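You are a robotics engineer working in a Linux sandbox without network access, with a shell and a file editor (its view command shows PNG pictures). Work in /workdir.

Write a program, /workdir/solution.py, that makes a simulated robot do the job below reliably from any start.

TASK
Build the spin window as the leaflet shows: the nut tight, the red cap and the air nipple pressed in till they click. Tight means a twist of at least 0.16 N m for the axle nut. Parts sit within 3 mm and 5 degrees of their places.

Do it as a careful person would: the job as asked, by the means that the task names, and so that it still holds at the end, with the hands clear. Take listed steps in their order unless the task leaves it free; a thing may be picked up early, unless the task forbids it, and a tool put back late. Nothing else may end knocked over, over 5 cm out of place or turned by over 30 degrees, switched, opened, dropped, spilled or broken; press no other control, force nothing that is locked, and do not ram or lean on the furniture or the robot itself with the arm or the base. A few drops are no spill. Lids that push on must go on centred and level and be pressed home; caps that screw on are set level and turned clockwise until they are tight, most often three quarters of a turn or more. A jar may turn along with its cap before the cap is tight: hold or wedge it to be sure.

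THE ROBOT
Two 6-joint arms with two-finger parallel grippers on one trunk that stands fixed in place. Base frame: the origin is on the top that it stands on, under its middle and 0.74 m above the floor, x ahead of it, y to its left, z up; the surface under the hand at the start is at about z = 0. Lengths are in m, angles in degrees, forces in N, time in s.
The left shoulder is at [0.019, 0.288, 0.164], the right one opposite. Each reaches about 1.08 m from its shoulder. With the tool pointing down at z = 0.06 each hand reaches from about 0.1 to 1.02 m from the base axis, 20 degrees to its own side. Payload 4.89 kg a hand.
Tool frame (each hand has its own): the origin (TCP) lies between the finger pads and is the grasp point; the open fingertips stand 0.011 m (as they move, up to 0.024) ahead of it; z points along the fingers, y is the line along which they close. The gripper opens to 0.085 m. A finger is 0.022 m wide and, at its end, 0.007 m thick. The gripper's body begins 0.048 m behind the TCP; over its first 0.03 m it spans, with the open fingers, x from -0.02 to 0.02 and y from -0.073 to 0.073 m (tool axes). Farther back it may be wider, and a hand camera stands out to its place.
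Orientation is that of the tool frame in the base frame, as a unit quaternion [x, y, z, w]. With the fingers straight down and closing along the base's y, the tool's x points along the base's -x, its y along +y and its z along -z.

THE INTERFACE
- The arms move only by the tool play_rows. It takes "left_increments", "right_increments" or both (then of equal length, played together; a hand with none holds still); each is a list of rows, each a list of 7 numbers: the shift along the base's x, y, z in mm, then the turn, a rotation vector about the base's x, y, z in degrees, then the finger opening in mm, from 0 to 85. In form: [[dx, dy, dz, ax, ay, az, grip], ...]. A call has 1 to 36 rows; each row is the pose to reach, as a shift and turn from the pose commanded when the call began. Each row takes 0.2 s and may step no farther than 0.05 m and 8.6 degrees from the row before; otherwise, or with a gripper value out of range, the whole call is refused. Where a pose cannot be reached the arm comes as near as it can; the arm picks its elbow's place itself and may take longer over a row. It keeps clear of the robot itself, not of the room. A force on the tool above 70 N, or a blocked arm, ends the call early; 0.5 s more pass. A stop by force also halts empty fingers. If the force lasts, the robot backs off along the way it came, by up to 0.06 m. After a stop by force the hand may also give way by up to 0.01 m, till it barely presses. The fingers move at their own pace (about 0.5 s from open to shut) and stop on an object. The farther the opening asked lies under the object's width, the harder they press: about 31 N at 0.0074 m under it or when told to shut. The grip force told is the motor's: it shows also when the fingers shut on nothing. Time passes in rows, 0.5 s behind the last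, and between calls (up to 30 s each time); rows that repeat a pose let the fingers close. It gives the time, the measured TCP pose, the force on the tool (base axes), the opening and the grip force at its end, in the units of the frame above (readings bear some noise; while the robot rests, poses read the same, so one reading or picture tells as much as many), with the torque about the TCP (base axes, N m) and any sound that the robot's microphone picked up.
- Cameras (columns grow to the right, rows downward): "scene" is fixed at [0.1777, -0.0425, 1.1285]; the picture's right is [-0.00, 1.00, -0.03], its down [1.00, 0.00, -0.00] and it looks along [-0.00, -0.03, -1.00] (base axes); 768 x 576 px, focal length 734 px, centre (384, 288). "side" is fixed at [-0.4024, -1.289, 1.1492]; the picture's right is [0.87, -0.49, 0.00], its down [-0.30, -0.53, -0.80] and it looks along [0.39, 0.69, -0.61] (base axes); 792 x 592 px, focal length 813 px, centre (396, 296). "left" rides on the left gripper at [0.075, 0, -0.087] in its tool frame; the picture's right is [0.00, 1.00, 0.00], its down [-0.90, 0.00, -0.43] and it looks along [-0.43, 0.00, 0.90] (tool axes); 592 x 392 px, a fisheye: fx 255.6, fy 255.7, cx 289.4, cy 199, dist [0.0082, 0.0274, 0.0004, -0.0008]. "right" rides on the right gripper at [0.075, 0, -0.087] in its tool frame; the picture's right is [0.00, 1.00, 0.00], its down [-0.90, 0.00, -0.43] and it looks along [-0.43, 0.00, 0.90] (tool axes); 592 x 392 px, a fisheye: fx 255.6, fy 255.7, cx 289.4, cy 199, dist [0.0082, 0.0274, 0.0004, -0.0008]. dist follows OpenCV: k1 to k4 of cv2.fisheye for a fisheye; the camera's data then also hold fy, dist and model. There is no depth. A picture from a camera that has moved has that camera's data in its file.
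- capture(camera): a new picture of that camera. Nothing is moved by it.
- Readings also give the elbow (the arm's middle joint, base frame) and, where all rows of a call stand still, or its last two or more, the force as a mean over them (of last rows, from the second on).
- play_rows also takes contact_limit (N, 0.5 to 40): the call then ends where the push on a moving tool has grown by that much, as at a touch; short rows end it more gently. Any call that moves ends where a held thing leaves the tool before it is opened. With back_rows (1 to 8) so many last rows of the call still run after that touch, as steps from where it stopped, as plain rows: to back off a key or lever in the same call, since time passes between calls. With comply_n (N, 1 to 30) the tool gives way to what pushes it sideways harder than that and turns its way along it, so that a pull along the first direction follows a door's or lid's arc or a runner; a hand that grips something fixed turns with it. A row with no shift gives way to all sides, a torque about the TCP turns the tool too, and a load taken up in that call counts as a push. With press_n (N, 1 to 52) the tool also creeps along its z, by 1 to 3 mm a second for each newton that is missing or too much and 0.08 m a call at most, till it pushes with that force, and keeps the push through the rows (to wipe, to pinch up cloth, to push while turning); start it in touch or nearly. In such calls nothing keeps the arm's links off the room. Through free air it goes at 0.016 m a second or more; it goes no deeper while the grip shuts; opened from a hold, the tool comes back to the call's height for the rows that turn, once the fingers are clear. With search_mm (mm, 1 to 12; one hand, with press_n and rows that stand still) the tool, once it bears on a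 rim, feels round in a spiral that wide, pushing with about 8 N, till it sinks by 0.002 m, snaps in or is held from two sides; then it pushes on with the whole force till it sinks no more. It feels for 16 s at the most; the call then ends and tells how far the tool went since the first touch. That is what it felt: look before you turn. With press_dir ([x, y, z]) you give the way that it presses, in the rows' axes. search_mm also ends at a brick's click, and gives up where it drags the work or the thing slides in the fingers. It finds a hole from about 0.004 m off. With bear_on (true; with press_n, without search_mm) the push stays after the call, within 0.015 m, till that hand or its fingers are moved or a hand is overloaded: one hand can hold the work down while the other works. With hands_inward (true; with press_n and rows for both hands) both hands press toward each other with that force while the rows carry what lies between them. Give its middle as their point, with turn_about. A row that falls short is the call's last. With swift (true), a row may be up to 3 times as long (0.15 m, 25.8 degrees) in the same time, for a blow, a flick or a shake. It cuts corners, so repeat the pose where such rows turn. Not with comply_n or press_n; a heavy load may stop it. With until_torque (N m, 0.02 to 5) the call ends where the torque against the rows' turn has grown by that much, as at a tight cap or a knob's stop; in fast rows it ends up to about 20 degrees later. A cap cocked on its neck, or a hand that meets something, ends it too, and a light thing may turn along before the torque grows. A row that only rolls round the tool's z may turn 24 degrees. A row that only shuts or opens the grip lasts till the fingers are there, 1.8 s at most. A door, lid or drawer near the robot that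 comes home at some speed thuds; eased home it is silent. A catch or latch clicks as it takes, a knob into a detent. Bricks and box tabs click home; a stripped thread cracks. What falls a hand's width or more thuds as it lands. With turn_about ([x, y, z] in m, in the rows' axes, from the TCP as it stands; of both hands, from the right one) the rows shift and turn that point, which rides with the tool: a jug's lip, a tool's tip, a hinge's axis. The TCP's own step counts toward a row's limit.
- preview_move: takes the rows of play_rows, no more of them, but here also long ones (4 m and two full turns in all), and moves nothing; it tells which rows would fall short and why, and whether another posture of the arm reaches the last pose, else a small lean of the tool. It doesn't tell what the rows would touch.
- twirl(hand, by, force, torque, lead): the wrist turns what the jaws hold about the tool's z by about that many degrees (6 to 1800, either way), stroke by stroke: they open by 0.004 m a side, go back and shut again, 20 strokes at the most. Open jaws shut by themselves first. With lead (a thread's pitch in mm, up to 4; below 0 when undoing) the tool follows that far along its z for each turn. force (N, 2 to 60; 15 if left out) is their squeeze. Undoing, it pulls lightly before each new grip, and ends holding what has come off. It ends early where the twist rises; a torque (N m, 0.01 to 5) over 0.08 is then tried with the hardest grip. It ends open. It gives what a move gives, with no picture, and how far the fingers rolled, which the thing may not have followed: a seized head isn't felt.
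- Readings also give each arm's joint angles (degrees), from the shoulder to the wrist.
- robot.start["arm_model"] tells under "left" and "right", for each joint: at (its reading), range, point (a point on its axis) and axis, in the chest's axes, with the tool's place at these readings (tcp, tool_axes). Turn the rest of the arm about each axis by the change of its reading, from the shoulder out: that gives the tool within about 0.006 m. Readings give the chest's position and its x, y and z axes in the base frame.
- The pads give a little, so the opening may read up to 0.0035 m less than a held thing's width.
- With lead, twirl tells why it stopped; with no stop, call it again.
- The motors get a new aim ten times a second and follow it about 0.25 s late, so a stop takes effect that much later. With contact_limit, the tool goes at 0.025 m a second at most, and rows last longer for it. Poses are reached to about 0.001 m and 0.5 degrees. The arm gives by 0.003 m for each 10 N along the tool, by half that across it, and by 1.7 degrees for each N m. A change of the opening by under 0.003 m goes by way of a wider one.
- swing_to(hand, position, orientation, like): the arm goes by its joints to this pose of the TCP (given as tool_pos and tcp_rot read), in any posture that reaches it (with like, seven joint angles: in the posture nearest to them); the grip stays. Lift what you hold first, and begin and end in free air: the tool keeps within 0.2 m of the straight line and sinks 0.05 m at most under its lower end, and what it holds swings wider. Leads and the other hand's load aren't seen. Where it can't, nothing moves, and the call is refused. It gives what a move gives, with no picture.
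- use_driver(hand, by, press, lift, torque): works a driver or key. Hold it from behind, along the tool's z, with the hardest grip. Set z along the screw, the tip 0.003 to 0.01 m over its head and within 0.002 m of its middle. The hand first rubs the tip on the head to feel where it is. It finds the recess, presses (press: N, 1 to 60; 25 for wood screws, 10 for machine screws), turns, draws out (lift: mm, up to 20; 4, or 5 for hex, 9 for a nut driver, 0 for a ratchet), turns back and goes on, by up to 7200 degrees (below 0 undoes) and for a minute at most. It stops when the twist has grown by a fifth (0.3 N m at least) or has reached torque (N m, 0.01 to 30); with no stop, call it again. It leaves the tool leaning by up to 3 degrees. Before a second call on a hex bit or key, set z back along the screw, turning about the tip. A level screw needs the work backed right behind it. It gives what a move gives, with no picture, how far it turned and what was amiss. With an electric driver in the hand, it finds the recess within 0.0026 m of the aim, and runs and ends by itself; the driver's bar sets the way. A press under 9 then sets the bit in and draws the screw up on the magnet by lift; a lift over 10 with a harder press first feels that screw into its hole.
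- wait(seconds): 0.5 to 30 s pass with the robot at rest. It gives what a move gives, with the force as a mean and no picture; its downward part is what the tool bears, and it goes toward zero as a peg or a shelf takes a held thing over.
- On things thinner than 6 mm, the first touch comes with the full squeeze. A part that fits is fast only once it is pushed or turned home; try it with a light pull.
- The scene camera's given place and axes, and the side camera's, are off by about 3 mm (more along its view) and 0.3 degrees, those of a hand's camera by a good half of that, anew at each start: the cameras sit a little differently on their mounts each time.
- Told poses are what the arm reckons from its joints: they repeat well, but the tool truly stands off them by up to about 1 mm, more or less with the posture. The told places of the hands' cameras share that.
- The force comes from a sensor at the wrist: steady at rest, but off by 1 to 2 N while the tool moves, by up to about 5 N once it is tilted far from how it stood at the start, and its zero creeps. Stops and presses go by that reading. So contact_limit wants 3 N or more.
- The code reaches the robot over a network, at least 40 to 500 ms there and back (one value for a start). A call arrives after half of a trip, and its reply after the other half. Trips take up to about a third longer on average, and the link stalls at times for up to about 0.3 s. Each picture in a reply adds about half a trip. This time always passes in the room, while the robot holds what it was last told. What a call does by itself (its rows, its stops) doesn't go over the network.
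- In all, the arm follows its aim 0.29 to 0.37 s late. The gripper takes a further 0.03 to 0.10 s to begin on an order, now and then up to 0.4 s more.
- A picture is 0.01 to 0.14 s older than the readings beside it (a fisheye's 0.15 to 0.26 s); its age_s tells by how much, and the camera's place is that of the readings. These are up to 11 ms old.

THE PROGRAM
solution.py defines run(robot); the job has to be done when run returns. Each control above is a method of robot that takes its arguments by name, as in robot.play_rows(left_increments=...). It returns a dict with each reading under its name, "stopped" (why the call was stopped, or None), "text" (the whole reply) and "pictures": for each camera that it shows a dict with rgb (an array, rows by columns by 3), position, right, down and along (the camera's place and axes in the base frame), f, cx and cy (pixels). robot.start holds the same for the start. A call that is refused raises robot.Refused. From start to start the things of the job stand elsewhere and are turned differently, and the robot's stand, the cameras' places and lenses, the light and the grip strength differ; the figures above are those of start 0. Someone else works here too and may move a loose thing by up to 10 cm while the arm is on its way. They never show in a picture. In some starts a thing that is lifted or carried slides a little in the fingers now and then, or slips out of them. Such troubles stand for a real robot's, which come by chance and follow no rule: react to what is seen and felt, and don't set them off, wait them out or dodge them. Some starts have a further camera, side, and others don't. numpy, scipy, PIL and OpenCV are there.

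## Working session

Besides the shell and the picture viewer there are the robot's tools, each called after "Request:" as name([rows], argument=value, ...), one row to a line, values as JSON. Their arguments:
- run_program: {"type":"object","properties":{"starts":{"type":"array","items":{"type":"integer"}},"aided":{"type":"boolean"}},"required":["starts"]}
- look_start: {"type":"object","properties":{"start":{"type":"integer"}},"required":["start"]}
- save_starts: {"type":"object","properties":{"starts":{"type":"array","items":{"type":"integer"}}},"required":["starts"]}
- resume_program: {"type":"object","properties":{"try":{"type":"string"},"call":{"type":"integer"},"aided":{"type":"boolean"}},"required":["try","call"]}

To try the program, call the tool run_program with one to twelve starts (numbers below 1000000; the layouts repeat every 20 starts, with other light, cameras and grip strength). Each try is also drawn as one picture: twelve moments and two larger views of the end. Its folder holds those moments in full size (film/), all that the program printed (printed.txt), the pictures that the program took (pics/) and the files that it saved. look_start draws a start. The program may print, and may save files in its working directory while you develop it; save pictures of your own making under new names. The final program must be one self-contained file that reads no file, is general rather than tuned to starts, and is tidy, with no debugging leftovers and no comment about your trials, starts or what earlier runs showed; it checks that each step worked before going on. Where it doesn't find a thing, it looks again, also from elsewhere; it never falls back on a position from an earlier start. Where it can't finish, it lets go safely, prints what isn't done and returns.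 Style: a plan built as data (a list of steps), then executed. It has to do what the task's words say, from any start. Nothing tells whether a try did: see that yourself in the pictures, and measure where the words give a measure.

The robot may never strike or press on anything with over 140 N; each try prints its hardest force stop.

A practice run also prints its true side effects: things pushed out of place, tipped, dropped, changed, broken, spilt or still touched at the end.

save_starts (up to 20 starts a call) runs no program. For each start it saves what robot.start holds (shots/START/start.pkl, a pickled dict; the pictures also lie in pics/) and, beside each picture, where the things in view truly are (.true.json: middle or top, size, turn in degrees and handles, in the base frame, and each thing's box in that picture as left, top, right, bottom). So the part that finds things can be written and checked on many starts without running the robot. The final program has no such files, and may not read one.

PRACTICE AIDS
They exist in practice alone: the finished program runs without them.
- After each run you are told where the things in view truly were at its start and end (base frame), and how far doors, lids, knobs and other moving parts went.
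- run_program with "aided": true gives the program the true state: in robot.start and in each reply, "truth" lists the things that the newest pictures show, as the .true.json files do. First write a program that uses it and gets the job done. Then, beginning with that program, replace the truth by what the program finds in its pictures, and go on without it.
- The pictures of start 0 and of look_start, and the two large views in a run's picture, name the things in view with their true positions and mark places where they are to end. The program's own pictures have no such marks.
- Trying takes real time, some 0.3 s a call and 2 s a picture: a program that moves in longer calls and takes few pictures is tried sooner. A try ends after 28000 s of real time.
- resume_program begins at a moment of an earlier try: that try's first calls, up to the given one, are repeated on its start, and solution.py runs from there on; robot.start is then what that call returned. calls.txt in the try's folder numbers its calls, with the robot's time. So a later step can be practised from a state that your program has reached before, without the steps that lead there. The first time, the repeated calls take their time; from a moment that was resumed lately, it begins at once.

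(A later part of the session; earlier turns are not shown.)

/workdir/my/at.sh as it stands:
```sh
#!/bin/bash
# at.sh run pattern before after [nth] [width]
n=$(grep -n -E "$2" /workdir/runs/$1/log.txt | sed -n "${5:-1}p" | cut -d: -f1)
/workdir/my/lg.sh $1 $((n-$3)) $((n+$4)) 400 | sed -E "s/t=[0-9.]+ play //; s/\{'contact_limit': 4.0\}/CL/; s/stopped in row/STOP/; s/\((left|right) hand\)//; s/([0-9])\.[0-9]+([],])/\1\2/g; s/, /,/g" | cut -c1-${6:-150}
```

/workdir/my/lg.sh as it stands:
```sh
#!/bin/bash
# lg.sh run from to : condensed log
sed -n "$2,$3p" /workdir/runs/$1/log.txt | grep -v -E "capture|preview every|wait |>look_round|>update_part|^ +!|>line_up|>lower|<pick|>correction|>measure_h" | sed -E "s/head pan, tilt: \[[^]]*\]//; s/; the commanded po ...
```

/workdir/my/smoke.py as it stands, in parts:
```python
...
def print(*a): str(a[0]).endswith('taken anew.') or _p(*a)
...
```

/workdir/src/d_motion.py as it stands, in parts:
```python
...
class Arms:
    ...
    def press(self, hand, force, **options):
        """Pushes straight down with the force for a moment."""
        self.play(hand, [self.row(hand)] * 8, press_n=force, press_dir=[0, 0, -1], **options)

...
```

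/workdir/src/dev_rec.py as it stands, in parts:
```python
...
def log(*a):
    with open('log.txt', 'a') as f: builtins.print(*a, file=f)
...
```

Request:
run_program(starts=[120,121,122,124,125,127,128,129,133,134,136,138])

```text
start 120: the program ran to its end; ended at 847 s after 596 calls; force stops 0; side effects: none; picture: runs/017_start120/film.png
truly, at the start (base frame, m): window housing middle [0.272, -0.034, 0.036], turned -167.0 degrees; motor stator middle [0.089, 0.082, 0.007], turned -155.0 degrees; ball bearing middle [0.185, 0.125, 0.018], turned -90.0 degrees; bearing spacer middle [0.255, 0.125, 0.02], turned -90.0 degrees; ball bearing middle [0.185, 0.188, 0.018], turned -90.0 degrees; rotor middle [0.295, 0.363, 0.027], turned 38.0 degrees; glass disc middle [0.319, -0.247, 0.022], turned -93.0 degrees; guard ring middle [0.242, -0.45, 0.02], turned -124.0 degrees; axle nut middle [0.183, -0.2, 0.024], turned 44.0 degrees; hub cap middle [0.056, -0.16, 0.009], turned -66.0 degrees; air nipple middle [0.062, -0.061, 0.021], turned -80.0 degrees; leaflet middle [0.557, -0.079, 0.133], turned -86.0 degrees; blue t-shirt middle [0.519, -0.443, 0.044], its own corners (two of the hem, then the upper outer ends) [[0.518, -0.32, 0.002], [0.526, -0.462, 0.001], [0.423, -0.342, 0.001], [0.576, -0.372, 0.001]], the middle of its top edge [0.485, -0.58, 0.005], 13% lying open; glass board middle [0.265, -0.322, 0.01], turned -93.0 degrees; grey t-shirt middle [0.514, 0.352, 0.054], its own corners (two of the hem, then the upper outer ends) [[0.485, 0.264, 0.002], [0.503, 0.312, 0.001], [0.576, 0.249, 0.017], [0.557, 0.279, 0.005]], the middle of its top edge [0.519, 0.381, 0.098], 10% lying open; motor board middle [0.255, 0.185,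 0.011], turned -90.0 degrees
truly, at the end (base frame, m): window housing middle [0.272, -0.035, 0.036], turned -168.0 degrees; motor stator middle [0.292, -0.031, 0.019], turned -56.0 degrees; ball bearing middle [0.292, -0.031, 0.032], turned -113.0 degrees; bearing spacer middle [0.292, -0.031, 0.042], turned -108.0 degrees; ball bearing middle [0.292, -0.031, 0.052], turned -108.0 degrees; rotor middle [0.292, -0.031, 0.04], turned 84.0 degrees; glass disc middle [0.292, -0.031, 0.066], turned -56.0 degrees; guard ring middle [0.292, -0.031, 0.054], turned -12.0 degrees; axle nut middle [0.292, -0.031, 0.072], turned 82.0 degrees; hub cap middle [0.292, -0.03, 0.087], turned -36.0 degrees; air nipple middle [0.2, -0.051, 0.041], turned 164.0 degrees; blue t-shirt middle [0.519, -0.443, 0.044], its own corners (two of the hem, then the upper outer ends) [[0.518, -0.32, 0.002], [0.526, -0.462, 0.001], [0.423, -0.342, 0.001], [0.576, -0.372, 0.001]], the middle of its top edge [0.485, -0.58, 0.005], 13% lying open; glass board middle [0.265, -0.322, 0.01], turned -93.0 degrees; leaflet middle [0.557, -0.079, 0.133], turned -86.0 degrees; end mill board middle [0.445, -0.395, 0.717], turned -90.0 degrees
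Trying again, as the part slipped out of the fingers.
Trying again, as the rotor was found elsewhere.
The spin window is built.

start 121: the program ran to its end; ended at 891 s after 598 calls; force stops 0; side effects: none; picture: runs/017_start121/film.png
truly, at the start (base frame, m): window housing middle [0.168, -0.132, 0.036], turned -174.0 degrees; motor stator middle [0.407, 0.099, 0.015], turned 178.0 degrees; ball bearing middle [0.235, 0.025, 0.018], turned -90.0 degrees; bearing spacer middle [0.305, 0.025, 0.02], turned -90.0 degrees; ball bearing middle [0.235, 0.088, 0.018], turned -90.0 degrees; rotor middle [0.281, 0.203, 0.032], turned 30.0 degrees; glass disc middle [0.371, -0.236, 0.011], turned -149.0 degrees; guard ring middle [0.363, -0.563, 0.019], turned -9.0 degrees; axle nut middle [0.404, -0.438, 0.024], turned 124.0 degrees; hub cap middle [0.151, -0.269, 0.009], turned 16.0 degrees; air nipple middle [0.178, 0.128, 0.021], turned 95.0 degrees; leaflet middle [0.574, -0.109, 0.133], turned -93.0 degrees; blue t-shirt middle [0.569, -0.543, 0.044], its own corners (two of the hem, then the upper outer ends) [[0.568, -0.42, 0.002], [0.576, -0.562, 0.001], [0.473, -0.441, 0.001], [0.626, -0.471, 0.001]], the middle of its top edge [0.535, -0.679, 0.005], 13% lying open; motor board middle [0.305, 0.085, 0.011], turned -90.0 degrees; grey t-shirt middle [0.564, 0.252, 0.054], its own corners (two of the hem, then the upper outer ends) [[0.535, 0.164, 0.002], [0.553, 0.212, 0.001], [0.625, 0.149, 0.017], [0.607, 0.18, 0.005]], the middle of its top edge [0.569, 0.282, 0.098], 10% lying open; glass board middle [0.305, -0.42, 0.01], turned -90.0 degrees
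truly, at the end (base frame, m): window housing middle [0.168, -0.133, 0.036], turned -174.0 degrees; motor stator middle [0.188, -0.131, 0.019], turned -151.0 degrees; ball bearing middle [0.188, -0.131, 0.052], turned -103.0 degrees; bearing spacer middle [0.188, -0.13, 0.042], turned -120.0 degrees; ball bearing middle [0.188, -0.131, 0.032], turned -118.0 degrees; rotor middle [0.188, -0.131, 0.04], turned 76.0 degrees; glass disc middle [0.188, -0.13, 0.066], turned -177.0 degrees; guard ring middle [0.188, -0.13, 0.054], turned -166.0 degrees; axle nut middle [0.188, -0.13, 0.072], turned -160.0 degrees; hub cap middle [0.188, -0.13, 0.086], turned 32.0 degrees; air nipple middle [0.095, -0.141, 0.041], turned 16.0 degrees; glass board middle [0.305, -0.42, 0.01], turned -90.0 degrees; blue t-shirt middle [0.569, -0.543, 0.044], its own corners (two of the hem, then the upper outer ends) [[0.568, -0.42, 0.002], [0.576, -0.562, 0.001], [0.473, -0.441, 0.001], [0.626, -0.471, 0.001]], the middle of its top edge [0.535, -0.679, 0.005], 13% lying open; leaflet middle [0.574, -0.109, 0.133], turned -93.0 degrees; end mill board middle [0.495, -0.495, 0.717], turned -90.0 degrees
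Trying again, as the glass disc is not in the fingers.
Trying again, as the glass disc was found elsewhere.
The spin window is built.

start 122: the program ran to its end; ended at 988 s after 547 calls; force stops 0; side effects: none; picture: runs/017_start122/film.png
truly, at the start (base frame, m): window housing middle [0.23, -0.018, 0.036], turned 1.0 degrees; motor stator middle [0.188, 0.133, 0.007], turned -4.0 degrees; ball bearing middle [0.28, 0.132, 0.018], turned -92.0 degrees; bearing spacer middle [0.35, 0.13, 0.02], turned -92.0 degrees; ball bearing middle [0.282, 0.195, 0.018], turned -92.0 degrees; rotor middle [0.322, 0.265, 0.035], turned -68.0 degrees; glass disc middle [0.405, -0.242, 0.022], turned -90.0 degrees; guard ring middle [0.396, -0.462, 0.02], turned 54.0 degrees; axle nut middle [0.31, -0.199, 0.024], turned -56.0 degrees; hub cap middle [0.212, -0.33, 0.009], turned -102.0 degrees; air nipple middle [0.418, 0.091, 0.029], turned -108.0 degrees; grey t-shirt middle [0.614, 0.352, 0.054], its own corners (two of the hem, then the upper outer ends) [[0.585, 0.264, 0.002], [0.603, 0.312, 0.001], [0.676, 0.249, 0.017], [0.657, 0.279, 0.005]], the middle of its top edge [0.619, 0.381, 0.098], 10% lying open; blue t-shirt middle [0.619, -0.443, 0.044], its own corners (two of the hem, then the upper outer ends) [[0.618, -0.32, 0.002], [0.626, -0.462, 0.001], [0.523, -0.342, 0.001], [0.676, -0.372, 0.001]], the middle of its top edge [0.585, -0.58, 0.005], 13% lying open; leaflet middle [0.636, -0.03, 0.133], turned -97.0 degrees; motor board middle [0.352, 0.19, 0.011], turned -92.0 degrees; glass board middle [0.355, -0.32, 0.01], turned -90.0 degrees
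truly, at the end (base frame, m): window housing middle [0.229, -0.018, 0.036], turned 1.0 degrees; motor stator middle [0.209, -0.019, 0.019], turned -17.0 degrees; ball bearing middle [0.209, -0.019, 0.032], turned -105.0 degrees; bearing spacer middle [0.209, -0.019, 0.042], turned -120.0 degrees; ball bearing middle [0.209, -0.019, 0.052], turned -114.0 degrees; rotor middle [0.209, -0.019, 0.04], turned -26.0 degrees; glass disc middle [0.21, -0.019, 0.066], turned -59.0 degrees; guard ring middle [0.21, -0.019, 0.054], turned 68.0 degrees; axle nut middle [0.209, -0.019, 0.072], turned 0.0 degrees; hub cap middle [0.209, -0.019, 0.087], turned 32.0 degrees; air nipple middle [0.303, -0.017, 0.041], turned -90.0 degrees; glass board middle [0.355, -0.32, 0.01], turned -90.0 degrees; blue t-shirt middle [0.619, -0.443, 0.044], its own corners (two of the hem, then the upper outer ends) [[0.618, -0.32, 0.002], [0.626, -0.462, 0.001], [0.523, -0.342, 0.001], [0.676, -0.372, 0.001]], the middle of its top edge [0.585, -0.58, 0.005], 13% lying open
The spin window is built.

start 124: the program ran to its end; ended at 746 s after 542 calls; force stops 0; side effects: none; picture: runs/017_start124/film.png
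truly, at the start (base frame, m): window housing middle [0.332, -0.049, 0.036], turned 96.0 degrees; motor stator middle [0.192, 0.172, 0.007], turned -5.0 degrees; ball bearing middle [0.285, 0.125, 0.018], turned -90.0 degrees; bearing spacer middle [0.355, 0.125, 0.02], turned -90.0 degrees; ball bearing middle [0.285, 0.188, 0.018], turned -90.0 degrees; rotor middle [0.484, 0.094, 0.032], turned 173.0 degrees; glass disc middle [0.339, -0.269, 0.018], turned 109.0 degrees; guard ring middle [0.402, -0.427, 0.02], turned -80.0 degrees; axle nut middle [0.18, -0.258, 0.016], turned 22.0 degrees; hub cap middle [0.46, -0.055, 0.009], turned -108.0 degrees; air nipple middle [0.226, 0.116, 0.021], turned -41.0 degrees; leaflet middle [0.634, -0.029, 0.133], turned -90.0 degrees; grey t-shirt middle [0.614, 0.352, 0.054], its own corners (two of the hem, then the upper outer ends) [[0.585, 0.264, 0.002], [0.603, 0.312, 0.001], [0.676, 0.249, 0.017], [0.657, 0.279, 0.005]], the middle of its top edge [0.619, 0.381, 0.098], 10% lying open; blue t-shirt middle [0.619, -0.443, 0.044], its own corners (two of the hem, then the upper outer ends) [[0.618, -0.32, 0.002], [0.626, -0.462, 0.001], [0.523, -0.342, 0.001], [0.676, -0.372, 0.001]], the middle of its top edge [0.585, -0.58, 0.005], 13% lying open; motor board middle [0.355, 0.185, 0.011], turned -90.0 degrees; glass board middle [0.355, -0.32, 0.01], turned -90.0 degrees
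truly, at the end (base frame, m): window housing middle [0.332, -0.049, 0.036], turned 96.0 degrees; motor stator middle [0.334, -0.069, 0.019], turned -36.0 degrees; ball bearing middle [0.334, -0.069, 0.032], turned -108.0 degrees; bearing spacer middle [0.334, -0.069, 0.042], turned -115.0 degrees; ball bearing middle [0.334, -0.069, 0.052], turned -115.0 degrees; rotor middle [0.333, -0.069, 0.04], turned 153.0 degrees; glass disc middle [0.333, -0.069, 0.066], turned 125.0 degrees; guard ring middle [0.334, -0.069, 0.054], turned 147.0 degrees; axle nut middle [0.334, -0.069, 0.072], turned 4.0 degrees; hub cap middle [0.334, -0.069, 0.086], turned -135.0 degrees; air nipple middle [0.324, 0.024, 0.041], turned -61.0 degrees; glass board middle [0.355, -0.32, 0.01], turned -90.0 degrees; blue t-shirt middle [0.619, -0.443, 0.044], its own corners (two of the hem, then the upper outer ends) [[0.618, -0.32, 0.002], [0.626, -0.462, 0.001], [0.523, -0.342, 0.001], [0.676, -0.372, 0.001]], the middle of its top edge [0.585, -0.58, 0.005], 13% lying open
The spin window is built.

start 125: the program ran to its end; ended at 819 s after 591 calls; force stops 0; side effects: none; picture: runs/017_start125/film.png
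truly, at the start (base frame, m): window housing middle [0.283, -0.086, 0.036], turned -20.0 degrees; motor stator middle [0.082, 0.132, 0.007], turned -22.0 degrees; ball bearing middle [0.181, 0.078, 0.018], turned -92.0 degrees; bearing spacer middle [0.251, 0.075, 0.02], turned -92.0 degrees; ball bearing middle [0.184, 0.14, 0.018], turned -92.0 degrees; rotor middle [0.385, 0.096, 0.033], turned -107.0 degrees; glass disc middle [0.304, -0.303, 0.022], turned -94.0 degrees; guard ring middle [0.231, -0.465, 0.02], turned -92.0 degrees; axle nut middle [0.109, -0.107, 0.016], turned 1.0 degrees; hub cap middle [0.212, -0.256, 0.017], turned -58.0 degrees; air nipple middle [0.314, 0.097, 0.029], turned 20.0 degrees; leaflet middle [0.549, -0.083, 0.133], turned -95.0 degrees; grey t-shirt middle [0.514, 0.302, 0.054], its own corners (two of the hem, then the upper outer ends) [[0.485, 0.214, 0.002], [0.503, 0.262, 0.001], [0.576, 0.199, 0.017], [0.557, 0.229, 0.005]], the middle of its top edge [0.519, 0.331, 0.098], 10% lying open; blue t-shirt middle [0.519, -0.493, 0.044], its own corners (two of the hem, then the upper outer ends) [[0.518, -0.37, 0.002], [0.526, -0.512, 0.001], [0.423, -0.392, 0.001], [0.576, -0.422, 0.001]], the middle of its top edge [0.485, -0.63, 0.005], 13% lying open; glass board middle [0.248, -0.377, 0.01], turned -94.0 degrees; motor board middle [0.253, 0.135, 0.011], turned -92.0 degrees
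truly, at the end (base frame, m): window housing middle [0.283, -0.086, 0.036], turned -20.0 degrees; motor stator middle [0.264, -0.079, 0.019], turned -38.0 degrees; ball bearing middle [0.264, -0.079, 0.032], turned -119.0 degrees; bearing spacer middle [0.264, -0.079, 0.042], turned -120.0 degrees; ball bearing middle [0.264, -0.079, 0.052], turned -110.0 degrees; rotor middle [0.264, -0.079, 0.04], turned -150.0 degrees; glass disc middle [0.263, -0.078, 0.066], turned -116.0 degrees; guard ring middle [0.263, -0.079, 0.054], turned 54.0 degrees; axle nut middle [0.264, -0.079, 0.072], turned 33.0 degrees; hub cap middle [0.264, -0.079, 0.086], turned -103.0 degrees; air nipple middle [0.352, -0.111, 0.041], turned -15.0 degrees; blue t-shirt middle [0.519, -0.493, 0.044], its own corners (two of the hem, then the upper outer ends) [[0.518, -0.37, 0.002], [0.526, -0.512, 0.001], [0.423, -0.392, 0.001], [0.576, -0.422, 0.001]], the middle of its top edge [0.485, -0.63, 0.005], 13% lying open; glass board middle [0.248, -0.377, 0.01], turned -94.0 degrees; leaflet middle [0.549, -0.083, 0.133], turned -95.0 degrees
Trying again, as the guard ring is not in the fingers.
The spin window is built.

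start 127: the program ran to its end; ended at 889 s after 613 calls; force stops 0; side effects: none; picture: runs/017_start127/film.png
truly, at the start (base frame, m): window housing middle [0.327, 0.014, 0.036], turned -26.0 degrees; motor stator middle [0.174, 0.316, 0.012], turned 50.0 degrees; ball bearing middle [0.235, 0.175, 0.018], turned -90.0 degrees; bearing spacer middle [0.305, 0.175, 0.02], turned -90.0 degrees; ball bearing middle [0.235, 0.238, 0.018], turned -90.0 degrees; rotor middle [0.299, 0.403, 0.027], turned 58.0 degrees; glass disc middle [0.36, -0.186, 0.022], turned -96.0 degrees; guard ring middle [0.256, -0.35, 0.02], turned 119.0 degrees; axle nut middle [0.175, -0.18, 0.016], turned -123.0 degrees; hub cap middle [0.173, -0.116, 0.009], turned -154.0 degrees; air nipple middle [0.424, 0.166, 0.029], turned 120.0 degrees; grey t-shirt middle [0.564, 0.402, 0.054], its own corners (two of the hem, then the upper outer ends) [[0.535, 0.314, 0.002], [0.553, 0.362, 0.001], [0.626, 0.299, 0.017], [0.607, 0.329, 0.005]], the middle of its top edge [0.569, 0.431, 0.098], 10% lying open; leaflet middle [0.582, -0.001, 0.133], turned -89.0 degrees; blue t-shirt middle [0.569, -0.393, 0.044], its own corners (two of the hem, then the upper outer ends) [[0.568, -0.27, 0.002], [0.576, -0.412, 0.001], [0.473, -0.292, 0.001], [0.626, -0.322, 0.001]], the middle of its top edge [0.535, -0.53, 0.005], 13% lying open; motor board middle [0.305, 0.235, 0.011], turned -90.0 degrees; glass board middle [0.302, -0.258, 0.01], turned -96.0 degrees
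truly, at the end (base frame, m): window housing middle [0.326, 0.015, 0.036], turned -26.0 degrees; motor stator middle [0.309, 0.024, 0.019], turned -66.0 degrees; ball bearing middle [0.308, 0.024, 0.052], turned -120.0 degrees; bearing spacer middle [0.308, 0.024, 0.042], turned -120.0 degrees; ball bearing middle [0.308, 0.023, 0.032], turned -105.0 degrees; rotor middle [0.308, 0.023, 0.04], turned 38.0 degrees; glass disc middle [0.308, 0.023, 0.066], turned -120.0 degrees; guard ring middle [0.308, 0.023, 0.054], turned -158.0 degrees; axle nut middle [0.308, 0.023, 0.072], turned -92.0 degrees; hub cap middle [0.308, 0.023, 0.086], turned -171.0 degrees; air nipple middle [0.393, -0.018, 0.041], turned 60.0 degrees; blue t-shirt middle [0.569, -0.393, 0.044], its own corners (two of the hem, then the upper outer ends) [[0.568, -0.27, 0.002], [0.576, -0.412, 0.001], [0.473, -0.292, 0.001], [0.626, -0.322, 0.001]], the middle of its top edge [0.535, -0.53, 0.005], 13% lying open; glass board middle [0.302, -0.258, 0.01], turned -96.0 degrees
Trying again, as the part slipped out of the fingers.
Trying again, as the rotor was found elsewhere.
The spin window is built.

start 128: the program ran to its end; ended at 1200 s after 691 calls; force stops 0; side effects: none; picture: runs/017_start128/film.png
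truly, at the start (base frame, m): window housing middle [0.235, -0.05, 0.036], turned -90.0 degrees; motor stator middle [0.106, 0.051, 0.007], turned 127.0 degrees; ball bearing middle [0.185, 0.125, 0.018], turned -90.0 degrees; bearing spacer middle [0.255, 0.125, 0.02], turned -90.0 degrees; ball bearing middle [0.185, 0.188, 0.018], turned -90.0 degrees; rotor middle [0.139, 0.3, 0.032], turned -18.0 degrees; glass disc middle [0.172, -0.312, 0.016], turned 85.0 degrees; guard ring middle [0.306, -0.408, 0.02], turned -94.0 degrees; axle nut middle [0.395, 0.001, 0.016], turned -54.0 degrees; hub cap middle [0.122, -0.106, 0.009], turned -144.0 degrees; air nipple middle [0.41, 0.216, 0.021], turned -122.0 degrees; leaflet middle [0.556, -0.046, 0.133], turned -85.0 degrees; grey t-shirt middle [0.514, 0.352, 0.054], its own corners (two of the hem, then the upper outer ends) [[0.485, 0.264, 0.002], [0.503, 0.312, 0.001], [0.576, 0.249, 0.017], [0.557, 0.279, 0.005]], the middle of its top edge [0.519, 0.381, 0.098], 10% lying open; blue t-shirt middle [0.519, -0.443, 0.044], its own corners (two of the hem, then the upper outer ends) [[0.518, -0.32, 0.002], [0.526, -0.462, 0.001], [0.423, -0.342, 0.001], [0.576, -0.372, 0.001]], the middle of its top edge [0.485, -0.58, 0.005], 13% lying open; glass board middle [0.271, -0.341, 0.01], turned -94.0 degrees; motor board middle [0.255, 0.185, 0.011], turned -90.0 degrees
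truly, at the end (base frame, m): window housing middle [0.235, -0.05, 0.036], turned -90.0 degrees; ball bearing middle [0.234, -0.03, 0.032], turned -105.0 degrees; bearing spacer middle [0.235, -0.03, 0.042], turned -115.0 degrees; ball bearing middle [0.235, -0.03, 0.052], turned -119.0 degrees; rotor middle [0.234, -0.03, 0.04], turned -88.0 degrees; glass disc middle [0.234, -0.03, 0.066], turned 141.0 degrees; guard ring middle [0.235, -0.03, 0.054], turned 128.0 degrees; axle nut middle [0.234, -0.03, 0.072], turned -120.0 degrees; hub cap middle [0.234, -0.029, 0.087], turned 166.0 degrees; air nipple middle [0.235, -0.124, 0.041], turned -136.0 degrees; blue t-shirt middle [0.519, -0.443, 0.044], its own corners (two of the hem, then the upper outer ends) [[0.518, -0.32, 0.002], [0.526, -0.462, 0.001], [0.423, -0.342, 0.001], [0.576, -0.372, 0.001]], the middle of its top edge [0.485, -0.58, 0.005], 13% lying open; glass board middle [0.271, -0.341, 0.01], turned -94.0 degrees; leaflet middle [0.556, -0.046, 0.133], turned -85.0 degrees
Trying again, as the axle nut is not in the fingers.
Trying again, as the axle nut was found elsewhere.
Trying again, as the axle nut has to be put down and taken anew.
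Trying again, as the part slipped out of the fingers.
Trying again, as the axle nut was found elsewhere.
Trying again, as the axle nut has to be put down and taken anew.
The spin window is built.

start 129: the program ran to its end; ended at 950 s after 658 calls; force stops 0; side effects: none; picture: runs/017_start129/film.png
truly, at the start (base frame, m): window housing middle [0.307, 0.039, 0.036], turned -2.0 degrees; motor stator middle [0.206, 0.345, 0.015], turned 78.0 degrees; ball bearing middle [0.223, 0.228, 0.018], turned -91.0 degrees; bearing spacer middle [0.293, 0.226, 0.02], turned -91.0 degrees; ball bearing middle [0.224, 0.291, 0.018], turned -91.0 degrees; rotor middle [0.406, 0.168, 0.032], turned -116.0 degrees; glass disc middle [0.348, -0.125, 0.022], turned -82.0 degrees; guard ring middle [0.325, -0.29, 0.02], turned -166.0 degrees; axle nut middle [0.44, 0.021, 0.016], turned 124.0 degrees; hub cap middle [0.147, -0.006, 0.009], turned -33.0 degrees; air nipple middle [0.17, 0.118, 0.021], turned 3.0 degrees; grey t-shirt middle [0.564, 0.452, 0.054], its own corners (two of the hem, then the upper outer ends) [[0.535, 0.364, 0.002], [0.553, 0.412, 0.001], [0.626, 0.349, 0.017], [0.607, 0.379, 0.005]], the middle of its top edge [0.569, 0.481, 0.098], 10% lying open; leaflet middle [0.583, 0.088, 0.133], turned -90.0 degrees; glass board middle [0.309, -0.21, 0.01], turned -82.0 degrees; setting block middle [0.491, 0.165, 0.767], turned -90.0 degrees
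truly, at the end (base frame, m): window housing middle [0.306, 0.039, 0.036], turned -2.0 degrees; motor stator middle [0.287, 0.039, 0.019], turned 17.0 degrees; ball bearing middle [0.286, 0.039, 0.032], turned -116.0 degrees; bearing spacer middle [0.286, 0.039, 0.042], turned -117.0 degrees; ball bearing middle [0.286, 0.039, 0.052], turned -64.0 degrees; rotor middle [0.286, 0.04, 0.04], turned -1.0 degrees; glass disc middle [0.286, 0.04, 0.066], turned -78.0 degrees; guard ring middle [0.286, 0.039, 0.054], turned 158.0 degrees; axle nut middle [0.286, 0.039, 0.072], turned -174.0 degrees; hub cap middle [0.286, 0.039, 0.086], turned -24.0 degrees; air nipple middle [0.38, 0.037, 0.041], turned -104.0 degrees; blue t-shirt middle [0.569, -0.343, 0.044], its own corners (two of the hem, then the upper outer ends) [[0.568, -0.22, 0.002], [0.576, -0.362, 0.001], [0.473, -0.242, 0.001], [0.626, -0.272, 0.001]], the middle of its top edge [0.535, -0.48, 0.005], 13% lying open; glass board middle [0.309, -0.21, 0.01], turned -82.0 degrees
Trying again, as the air nipple did not click in.
Trying again, as the air nipple was found elsewhere.
Trying again, as the air nipple has to be put down and taken anew.
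The spin window is built.

start 133: the program ran to its end; ended at 908 s after 554 calls; force stops 0; side effects: none; picture: runs/017_start133/film.png
truly, at the start (base frame, m): window housing middle [0.368, -0.05, 0.036], turned 121.0 degrees; motor stator middle [0.392, 0.304, 0.011], turned 118.0 degrees; ball bearing middle [0.285, 0.125, 0.018], turned -90.0 degrees; bearing spacer middle [0.355, 0.125, 0.02], turned -90.0 degrees; ball bearing middle [0.285, 0.188, 0.018], turned -90.0 degrees; rotor middle [0.214, 0.139, 0.032], turned 153.0 degrees; glass disc middle [0.426, -0.261, 0.022], turned -93.0 degrees; guard ring middle [0.349, -0.463, 0.02], turned 163.0 degrees; axle nut middle [0.222, -0.147, 0.016], turned -68.0 degrees; hub cap middle [0.258, -0.293, 0.017], turned 77.0 degrees; air nipple middle [0.367, 0.093, 0.029], turned 56.0 degrees; grey t-shirt middle [0.614, 0.352, 0.054], its own corners (two of the hem, then the upper outer ends) [[0.585, 0.264, 0.002], [0.603, 0.312, 0.001], [0.676, 0.249, 0.017], [0.657, 0.279, 0.005]], the middle of its top edge [0.619, 0.381, 0.098], 10% lying open; blue t-shirt middle [0.619, -0.443, 0.044], its own corners (two of the hem, then the upper outer ends) [[0.618, -0.32, 0.002], [0.626, -0.462, 0.001], [0.523, -0.342, 0.001], [0.676, -0.372, 0.001]], the middle of its top edge [0.585, -0.58, 0.005], 13% lying open; leaflet middle [0.643, -0.026, 0.133], turned -89.0 degrees; motor board middle [0.355, 0.185, 0.011], turned -90.0 degrees; glass board middle [0.372, -0.336, 0.01], turned -93.0 degrees
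truly, at the end (base frame, m): window housing middle [0.367, -0.05, 0.036], turned 121.0 degrees; motor stator middle [0.378, -0.067, 0.019], turned 100.0 degrees; ball bearing middle [0.378, -0.067, 0.032], turned -112.0 degrees; bearing spacer middle [0.378, -0.067, 0.042], turned -78.0 degrees; ball bearing middle [0.378, -0.067, 0.052], turned -131.0 degrees; rotor middle [0.378, -0.067, 0.04], turned 92.0 degrees; glass disc middle [0.378, -0.067, 0.066], turned -54.0 degrees; guard ring middle [0.378, -0.067, 0.054], turned 42.0 degrees; axle nut middle [0.378, -0.067, 0.072], turned -35.0 degrees; hub cap middle [0.378, -0.067, 0.086], turned 86.0 degrees; air nipple middle [0.329, 0.013, 0.041], turned 30.0 degrees; glass board middle [0.372, -0.336, 0.01], turned -93.0 degrees; blue t-shirt middle [0.619, -0.443, 0.044], its own corners (two of the hem, then the upper outer ends) [[0.618, -0.32, 0.002], [0.626, -0.462, 0.001], [0.523, -0.342, 0.001], [0.676, -0.372, 0.001]], the middle of its top edge [0.585, -0.58, 0.005], 13% lying open
The spin window is built.

start 134: the program ran to its end; ended at 810 s after 598 calls; force stops 0; side effects: none; picture: runs/017_start134/film.png
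truly, at the start (base frame, m): window housing middle [0.282, -0.003, 0.036], turned -82.0 degrees; motor stator middle [0.296, 0.271, 0.015], turned -169.0 degrees; ball bearing middle [0.222, 0.171, 0.018], turned -89.0 degrees; bearing spacer middle [0.292, 0.173, 0.02], turned -89.0 degrees; ball bearing middle [0.221, 0.234, 0.018], turned -89.0 degrees; rotor middle [0.249, 0.398, 0.027], turned -170.0 degrees; glass disc middle [0.355, -0.192, 0.022], turned -90.0 degrees; guard ring middle [0.278, -0.402, 0.02], turned 30.0 degrees; axle nut middle [0.454, -0.177, 0.016], turned -148.0 degrees; hub cap middle [0.153, 0.009, 0.009], turned 3.0 degrees; air nipple middle [0.396, 0.062, 0.021], turned 155.0 degrees; leaflet middle [0.599, 0.08, 0.133], turned -91.0 degrees; grey t-shirt middle [0.564, 0.402, 0.054], its own corners (two of the hem, then the upper outer ends) [[0.535, 0.314, 0.002], [0.553, 0.362, 0.001], [0.626, 0.299, 0.017], [0.607, 0.329, 0.005]], the middle of its top edge [0.569, 0.431, 0.098], 10% lying open; blue t-shirt middle [0.569, -0.393, 0.044], its own corners (two of the hem, then the upper outer ends) [[0.568, -0.27, 0.002], [0.576, -0.412, 0.001], [0.473, -0.292, 0.001], [0.626, -0.322, 0.001]], the middle of its top edge [0.535, -0.53, 0.005], 13% lying open; glass board middle [0.305, -0.27, 0.01], turned -90.0 degrees; end mill board middle [0.495, -0.345, 0.717], turned -90.0 degrees
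truly, at the end (base frame, m): window housing middle [0.281, -0.003, 0.036], turned -82.0 degrees; motor stator middle [0.278, 0.017, 0.019], turned 83.0 degrees; ball bearing middle [0.278, 0.017, 0.032], turned -119.0 degrees; bearing spacer middle [0.278, 0.017, 0.042], turned -107.0 degrees; ball bearing middle [0.278, 0.017, 0.052], turned -118.0 degrees; rotor middle [0.278, 0.017, 0.04], turned -176.0 degrees; glass disc middle [0.278, 0.017, 0.066], turned -77.0 degrees; guard ring middle [0.278, 0.017, 0.054], turned -136.0 degrees; axle nut middle [0.278, 0.017, 0.072], turned -108.0 degrees; hub cap middle [0.278, 0.017, 0.086], turned 0.0 degrees; air nipple middle [0.291, -0.076, 0.041], turned -132.0 degrees; blue t-shirt middle [0.569, -0.393, 0.044], its own corners (two of the hem, then the upper outer ends) [[0.568, -0.27, 0.002], [0.576, -0.412, 0.001], [0.473, -0.292, 0.001], [0.626, -0.322, 0.001]], the middle of its top edge [0.535, -0.53, 0.005], 13% lying open; glass board middle [0.305, -0.27, 0.01], turned -90.0 degrees; end mill board middle [0.495, -0.345, 0.717], turned -90.0 degrees
Trying again, as the motor stator is not in the fingers.
Trying again, as the motor stator was found elsewhere.
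The spin window is built.

start 136: the program ran to its end; ended at 824 s after 593 calls; force stops 0; side effects: none; picture: runs/017_start136/film.png
truly, at the start (base frame, m): window housing middle [0.255, 0.055, 0.036], turned -75.0 degrees; motor stator middle [0.341, 0.388, 0.015], turned 165.0 degrees; ball bearing middle [0.284, 0.231, 0.018], turned -92.0 degrees; bearing spacer middle [0.354, 0.229, 0.02], turned -92.0 degrees; ball bearing middle [0.286, 0.294, 0.018], turned -92.0 degrees; rotor middle [0.433, 0.058, 0.027], turned -79.0 degrees; glass disc middle [0.385, -0.141, 0.022], turned -87.0 degrees; guard ring middle [0.369, -0.331, 0.02], turned 91.0 degrees; axle nut middle [0.243, -0.182, 0.024], turned -172.0 degrees; hub cap middle [0.249, -0.315, 0.017], turned -137.0 degrees; air nipple middle [0.194, 0.242, 0.021], turned 62.0 degrees; grey t-shirt middle [0.614, 0.452, 0.054], its own corners (two of the hem, then the upper outer ends) [[0.585, 0.364, 0.002], [0.603, 0.412, 0.001], [0.676, 0.349, 0.017], [0.657, 0.379, 0.005]], the middle of its top edge [0.619, 0.481, 0.098], 10% lying open; leaflet middle [0.653, 0.091, 0.133], turned -95.0 degrees; motor board middle [0.356, 0.289, 0.011], turned -92.0 degrees; blue t-shirt middle [0.619, -0.343, 0.044], its own corners (two of the hem, then the upper outer ends) [[0.618, -0.22, 0.002], [0.626, -0.362, 0.001], [0.523, -0.242, 0.001], [0.676, -0.272, 0.001]], the middle of its top edge [0.585, -0.48, 0.005], 13% lying open; glass board middle [0.34, -0.222, 0.01], turned -87.0 degrees
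truly, at the end (base frame, m): window housing middle [0.255, 0.055, 0.036], turned -75.0 degrees; motor stator middle [0.25, 0.074, 0.019], turned 94.0 degrees; ball bearing middle [0.25, 0.074, 0.032], turned -126.0 degrees; bearing spacer middle [0.25, 0.074, 0.042], turned -123.0 degrees; ball bearing middle [0.25, 0.074, 0.052], turned -98.0 degrees; rotor middle [0.249, 0.074, 0.04], turned -125.0 degrees; glass disc middle [0.249, 0.074, 0.066], turned -179.0 degrees; guard ring middle [0.25, 0.074, 0.054], turned 91.0 degrees; axle nut middle [0.25, 0.074, 0.072], turned 151.0 degrees; hub cap middle [0.25, 0.074, 0.086], turned -179.0 degrees; air nipple middle [0.274, -0.016, 0.041], turned 109.0 degrees; blue t-shirt middle [0.619, -0.343, 0.044], its own corners (two of the hem, then the upper outer ends) [[0.618, -0.22, 0.002], [0.626, -0.362, 0.001], [0.523, -0.242, 0.001], [0.676, -0.272, 0.001]], the middle of its top edge [0.585, -0.48, 0.005], 13% lying open; glass board middle [0.34, -0.222, 0.01], turned -87.0 degrees
Trying again, as the part slipped out of the fingers.
Trying again, as the ball bearing was found elsewhere.
The spin window is built.

start 138: the program ran to its end; ended at 1001 s after 562 calls; force stops 0; side effects: none; picture: runs/017_start138/film.png
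truly, at the start (base frame, m): window housing middle [0.249, -0.063, 0.036], turned -7.0 degrees; motor stator middle [0.459, 0.158, 0.007], turned 158.0 degrees; ball bearing middle [0.235, 0.075, 0.018], turned -90.0 degrees; bearing spacer middle [0.305, 0.075, 0.02], turned -90.0 degrees; ball bearing middle [0.235, 0.138, 0.018], turned -90.0 degrees; rotor middle [0.204, 0.239, 0.033], turned -144.0 degrees; glass disc middle [0.355, -0.292, 0.022], turned -90.0 degrees; guard ring middle [0.332, -0.468, 0.02], turned -105.0 degrees; axle nut middle [0.19, -0.242, 0.024], turned 123.0 degrees; hub cap middle [0.205, -0.436, 0.017], turned 44.0 degrees; air nipple middle [0.405, -0.133, 0.021], turned -92.0 degrees; blue t-shirt middle [0.569, -0.493, 0.044], its own corners (two of the hem, then the upper outer ends) [[0.568, -0.37, 0.002], [0.576, -0.512, 0.001], [0.473, -0.391, 0.001], [0.626, -0.421, 0.001]], the middle of its top edge [0.535, -0.629, 0.005], 13% lying open; leaflet middle [0.586, -0.105, 0.133], turned -94.0 degrees; grey t-shirt middle [0.564, 0.302, 0.054], its own corners (two of the hem, then the upper outer ends) [[0.535, 0.214, 0.002], [0.553, 0.262, 0.001], [0.625, 0.199, 0.017], [0.607, 0.23, 0.005]], the middle of its top edge [0.569, 0.332, 0.098], 10% lying open; motor board middle [0.305, 0.135, 0.011], turned -90.0 degrees; glass board middle [0.305, -0.37, 0.01], turned -90.0 degrees
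truly, at the end (base frame, m): window housing middle [0.248, -0.062, 0.036], turned -7.0 degrees; motor stator middle [0.229, -0.06, 0.019], turned 96.0 degrees; ball bearing middle [0.228, -0.06, 0.052], turned -69.0 degrees; bearing spacer middle [0.228, -0.06, 0.042], turned -120.0 degrees; ball bearing middle [0.228, -0.06, 0.032], turned -100.0 degrees; rotor middle [0.228, -0.06, 0.04], turned 152.0 degrees; glass disc middle [0.228, -0.06, 0.066], turned -72.0 degrees; guard ring middle [0.229, -0.06, 0.054], turned 121.0 degrees; axle nut middle [0.228, -0.06, 0.072], turned 95.0 degrees; hub cap middle [0.228, -0.06, 0.086], turned -155.0 degrees; air nipple middle [0.322, -0.071, 0.041], turned -106.0 degrees; blue t-shirt middle [0.569, -0.493, 0.044], its own corners (two of the hem, then the upper outer ends) [[0.568, -0.37, 0.002], [0.576, -0.512, 0.001], [0.473, -0.391, 0.001], [0.626, -0.421, 0.001]], the middle of its top edge [0.535, -0.629, 0.005], 13% lying open; glass board middle [0.305, -0.37, 0.01], turned -90.0 degrees; leaflet middle [0.586, -0.105, 0.133], turned -94.0 degrees
The spin window is built.
```

```bash
cd /workdir; cp -r src my/old4
cat > my/chk.sh <<'E'
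#!/bin/bash
for d in "$@"; do f=$d/log.txt; echo -n "${d##*start}: Tz "; grep -B1 "<tighten True" $f | grep -o "Tz [-0-9.]*" | cut -c4- | tr '\n' ' '; grep -o "heard[^;]*" $f | grep -o -E "snap|pop|click|crack|thud|[a-z]+$" | uniq -c | sed -E 's/ +//g' | tr '\n' ' '; grep -o "hardest press[^N]*N" $f | tail -1 | tr '\n' ' '; grep -c -E "leant|Traceback|REFUSED" $f | tr '\n' ' '; python - $f <<'P'
import sys,re,numpy as np
t=open(sys.argv[1]).read(); F=np.array([eval(x) for x in re.findall(r' F (\[[^]]*\])',t)]); print('maxF %.0f'%np.linalg.norm(F,axis=1).max(),'search',t.count('search_mm'),'cpu',t.split()[-1][:3])
P
done
E
chmod +x my/chk.sh; my/chk.sh runs/017_*; my/at.sh 017_start129 "PRINT.*did not click" 48 12 1 165 | grep -v -E "^ >|SEEN|<meas"
```

```text
120: Tz 0.26 1thud 1tool 2snap 1touch 0 maxF 4 search 3 cpu 76.
121: Tz 0.26 2snap 1touch 0 maxF 11 search 0 cpu 70.
122: Tz 0.29 2snap 1touch 0 maxF 6 search 3 cpu 61.
124: Tz 0.3 1snap 1sides 1snap 0 maxF 9 search 2 cpu 60.
125: Tz 0.3 2snap 1touch 0 maxF 16 search 3 cpu 69.
127: Tz 0.32 2snap 1touch 0 maxF 14 search 2 cpu 80.
128: Tz 0.26 2snap 1touch 0 maxF 5 search 1 cpu 105
129: Tz 0.28 2snap 1touch 3 maxF 26 search 2 cpu 89.
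133: Tz 0.27 2snap 1touch 0 maxF 10 search 1 cpu 65.
134: Tz 0.27 2snap 1touch 0 maxF 14 search 1 cpu 71.
136: Tz 0.27 2snap 0 maxF 9 search 0 cpu 69.
138: Tz 0.3 2snap 1touch 0 maxF 10 search 2 cpu 63.
 <correction 0.0041 
 #534 r 7x[-2,0,70,2,-7,-14,6] -> [377,35,148] F [-0,-0,-0] g 13.9 23.2
 HELD air nipple was [ 2.22 -0.02 40] [-7.35 0. ] m 0.00 firm [ 0.82 0.5 40] [-7.35 0] m 0.28 loose [-5.48 0.16 46] [-3.52 0] m 0.52 col 0.76
 <correction 0.0078 
 #538 r 4x[-4,0,6,0,3,-15,6] -> [372,36,154] F [-0,0,-0] g 13.9 23.1
 HELD air nipple was [-5.42 0.06 46] [-3.59 0] m 0.00 firm [-5.46 0.01 46] [-3.6 0] m 0.53 loose [-4.24 0.15 44] [-2.9 0] m 0.52 col 0.90
 <correction 0.0004 
 #541 r 1x[-0,-0,-5,-0,0,-0,6] -> [372,36,149] F [-0,-0,-0] g 13.9 23.3
 #542 r 14x[-0,-0,-62,-0,0,-0,6] CL -> [371,35,86] F [-0,-0,-0] g 13.9 22.8
 HELD air nipple was [-5.39 -0.09 46] [-3.68 0.7 ] m 0.00 firm [-5.41 0.05 46] [-3.71 0] m 0.52 loose [-4.87 0.16 45] [-4.73 0] m 0.52 col 0.90
 <correction 0.0009 
 #545 r 3x[0,0,-5,0,-0,0,6] CL -> [372,35,82] F [-0,-0,-0] g 13.9 23.4
 <line_up False 
 #546 r 5x[-0,0,-12,0,-0,0,6] CL -> [372,36,72] F [-0,0,0] g 13.9 22.7 STOP 5 : touch
 #547 r 2x[0,0,0,0,0,0,21] -> [372,36,71] F [-0,0,-0] g 22.0 0.0
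 #548 r 4x[-0,-0,46,-0,0,0,21] -> [372,36,118] F [-0,-0,-0] g 22.0 0.2
 #550 r 1x[8,0,-7,-0,3,0,21] -> [380,36,111] F [-1,-0,-0] g 22.0 0.0
 #551 r 2x[0,0,0,0,0,0,0] -> [380,36,111] F [-1,0,-0] g 0.0 26.7
 #552 r 10x[0,0,-26,-0,-0,0,0] CL -> [381,37,84] F [-0,-0,0] g 0.0 26.6
 #553 r 8x[0,0,0,0,0,0,0] {'press_n': 7,'press_dir': [0,0,-1]} -> [380,36,64] F [-0,-0,-0] g 0.0 27.2
 #554 r 8x[0,0,0,0,0,0,0] {'press_n': 10,'press_dir': [0,0,-1]} -> [380,36,57] F [-3,-2,9] g 0.0 25.0
 #555 r 8x[0,0,0,0,0,0,0] {'press_n': 14,'press_dir': [0,0,-1]} -> [380,36,57] F [-4,-3,14] g 0.0 24.9
 #556 r 8x[0,0,0,0,0,0,0] {'press_n': 19,'press_dir': [0,0,-1]} -> [380,36,57] F [-5,-4,17] g 0.0 25.2
 #557 r 8x[0,0,0,0,0,0,0] {'press_n': 25,'press_dir': [0,0,-1]} -> [380,36,57] F [-6,-6,24] g 0.0 25.1
 #558 r 5x[0,0,58,-0,-0,0,0] -> [380,36,106] F [-0,0,-0] g 0.0 27.0
 #559 r 1x[0,0,10,0,-0,-0,0] -> [380,36,116] F [-0,0,-0] g 0.0 27.2
PRINT Trying again,as the air nipple did not click in.
 #560 r 2x[0,0,0,0,0,0,85] -> [380,36,116] F [-1,-0,-0] g 85.3 0.0
 #562 r 15x[-2,20,24,-0,-0,99,85] -> [377,57,140] F [-1,-0,-0] g 85.3 0.1
 #566 r 13x[23,-16,-0,-0,0,-89,85] -> [401,40,139] F [-0,0,-1] g 85.3 0.0
```

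```bash
cd /workdir; ls; ls src my runs | head -150; wc -l src/*
```

```text
my
pics
runs
shots
solution.py
src
start0
my:
at.sh
base0.py
build.sh
cam.py
chk.sh
data.py
e1.py
e2.py
e3.py
e4.py
e5.py
e6.py
e7.py
ev.sh
fallen.pkl
gt.pkl
h.png
hm.py
hm2.py
leaf.png
lg.sh
m0.png
m1.png
m2.png
m3.png
m4.png
mkcache.py
mkfallen.py
mkgt.py
mounts.pkl
o.png
o2.png
old1
old2
old3
old4
smoke.py
sub.py
t1.py
t10.py
t11.py
t12.py
t13.py
t14.py
t15.out
t15.py
t16.py
t17.py
t18.py
t19.py
t2.py
t20.py
t21.py
t22.py
t23.py
t24.py
t25.py
t3.py
t4.py
t5.py
t6.py
t7.py
t8.py
t9.py
truth.py
vis.py

runs:
002_start19
003_start0
004_start0
005_start23
006_start3
007_start3
008_start3
009_start26
009_start38
010_start20
010_start21
010_start22
010_start24
010_start25
010_start27
010_start28
010_start30
010_start32
010_start33
011_start41
011_start43
012_start40
012_start42
012_start44
012_start45
012_start46
012_start47
012_start48
012_start49
012_start50
012_start51
012_start52
012_start58
013_start60
013_start62
013_start65
013_start68
013_start70
013_start72
014_start81
014_start83
014_start84
014_start86
014_start87
014_start89
014_start91
014_start93
014_start94
014_start95
014_start96
014_start97
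015_start81
015_start83
015_start84
015_start86
015_start87
015_start89
015_start91
015_start93
015_start94
015_start95
015_start96
015_start97
016_start100
016_start101
016_start102
016_start103
016_start105
016_start108
016_start110
016_start112
016_start115
016_start117
016_start118
016_start119
017_start120
017_start121
017_start122
017_start124
017_start125
017_start127
  159 src/a_head.py
  222 src/b_shapes.py
  237 src/c_vision.py
  132 src/c_w_find.py
  206 src/d_motion.py
   35 src/dev_collect.py
   19 src/dev_drop.py
   47 src/dev_rec.py
   37 src/dev_run.py
  189 src/e_bench.py
  242 src/f_pick.py
  224 src/g_build.py
   57 src/h_plan.py
 1806 total
```

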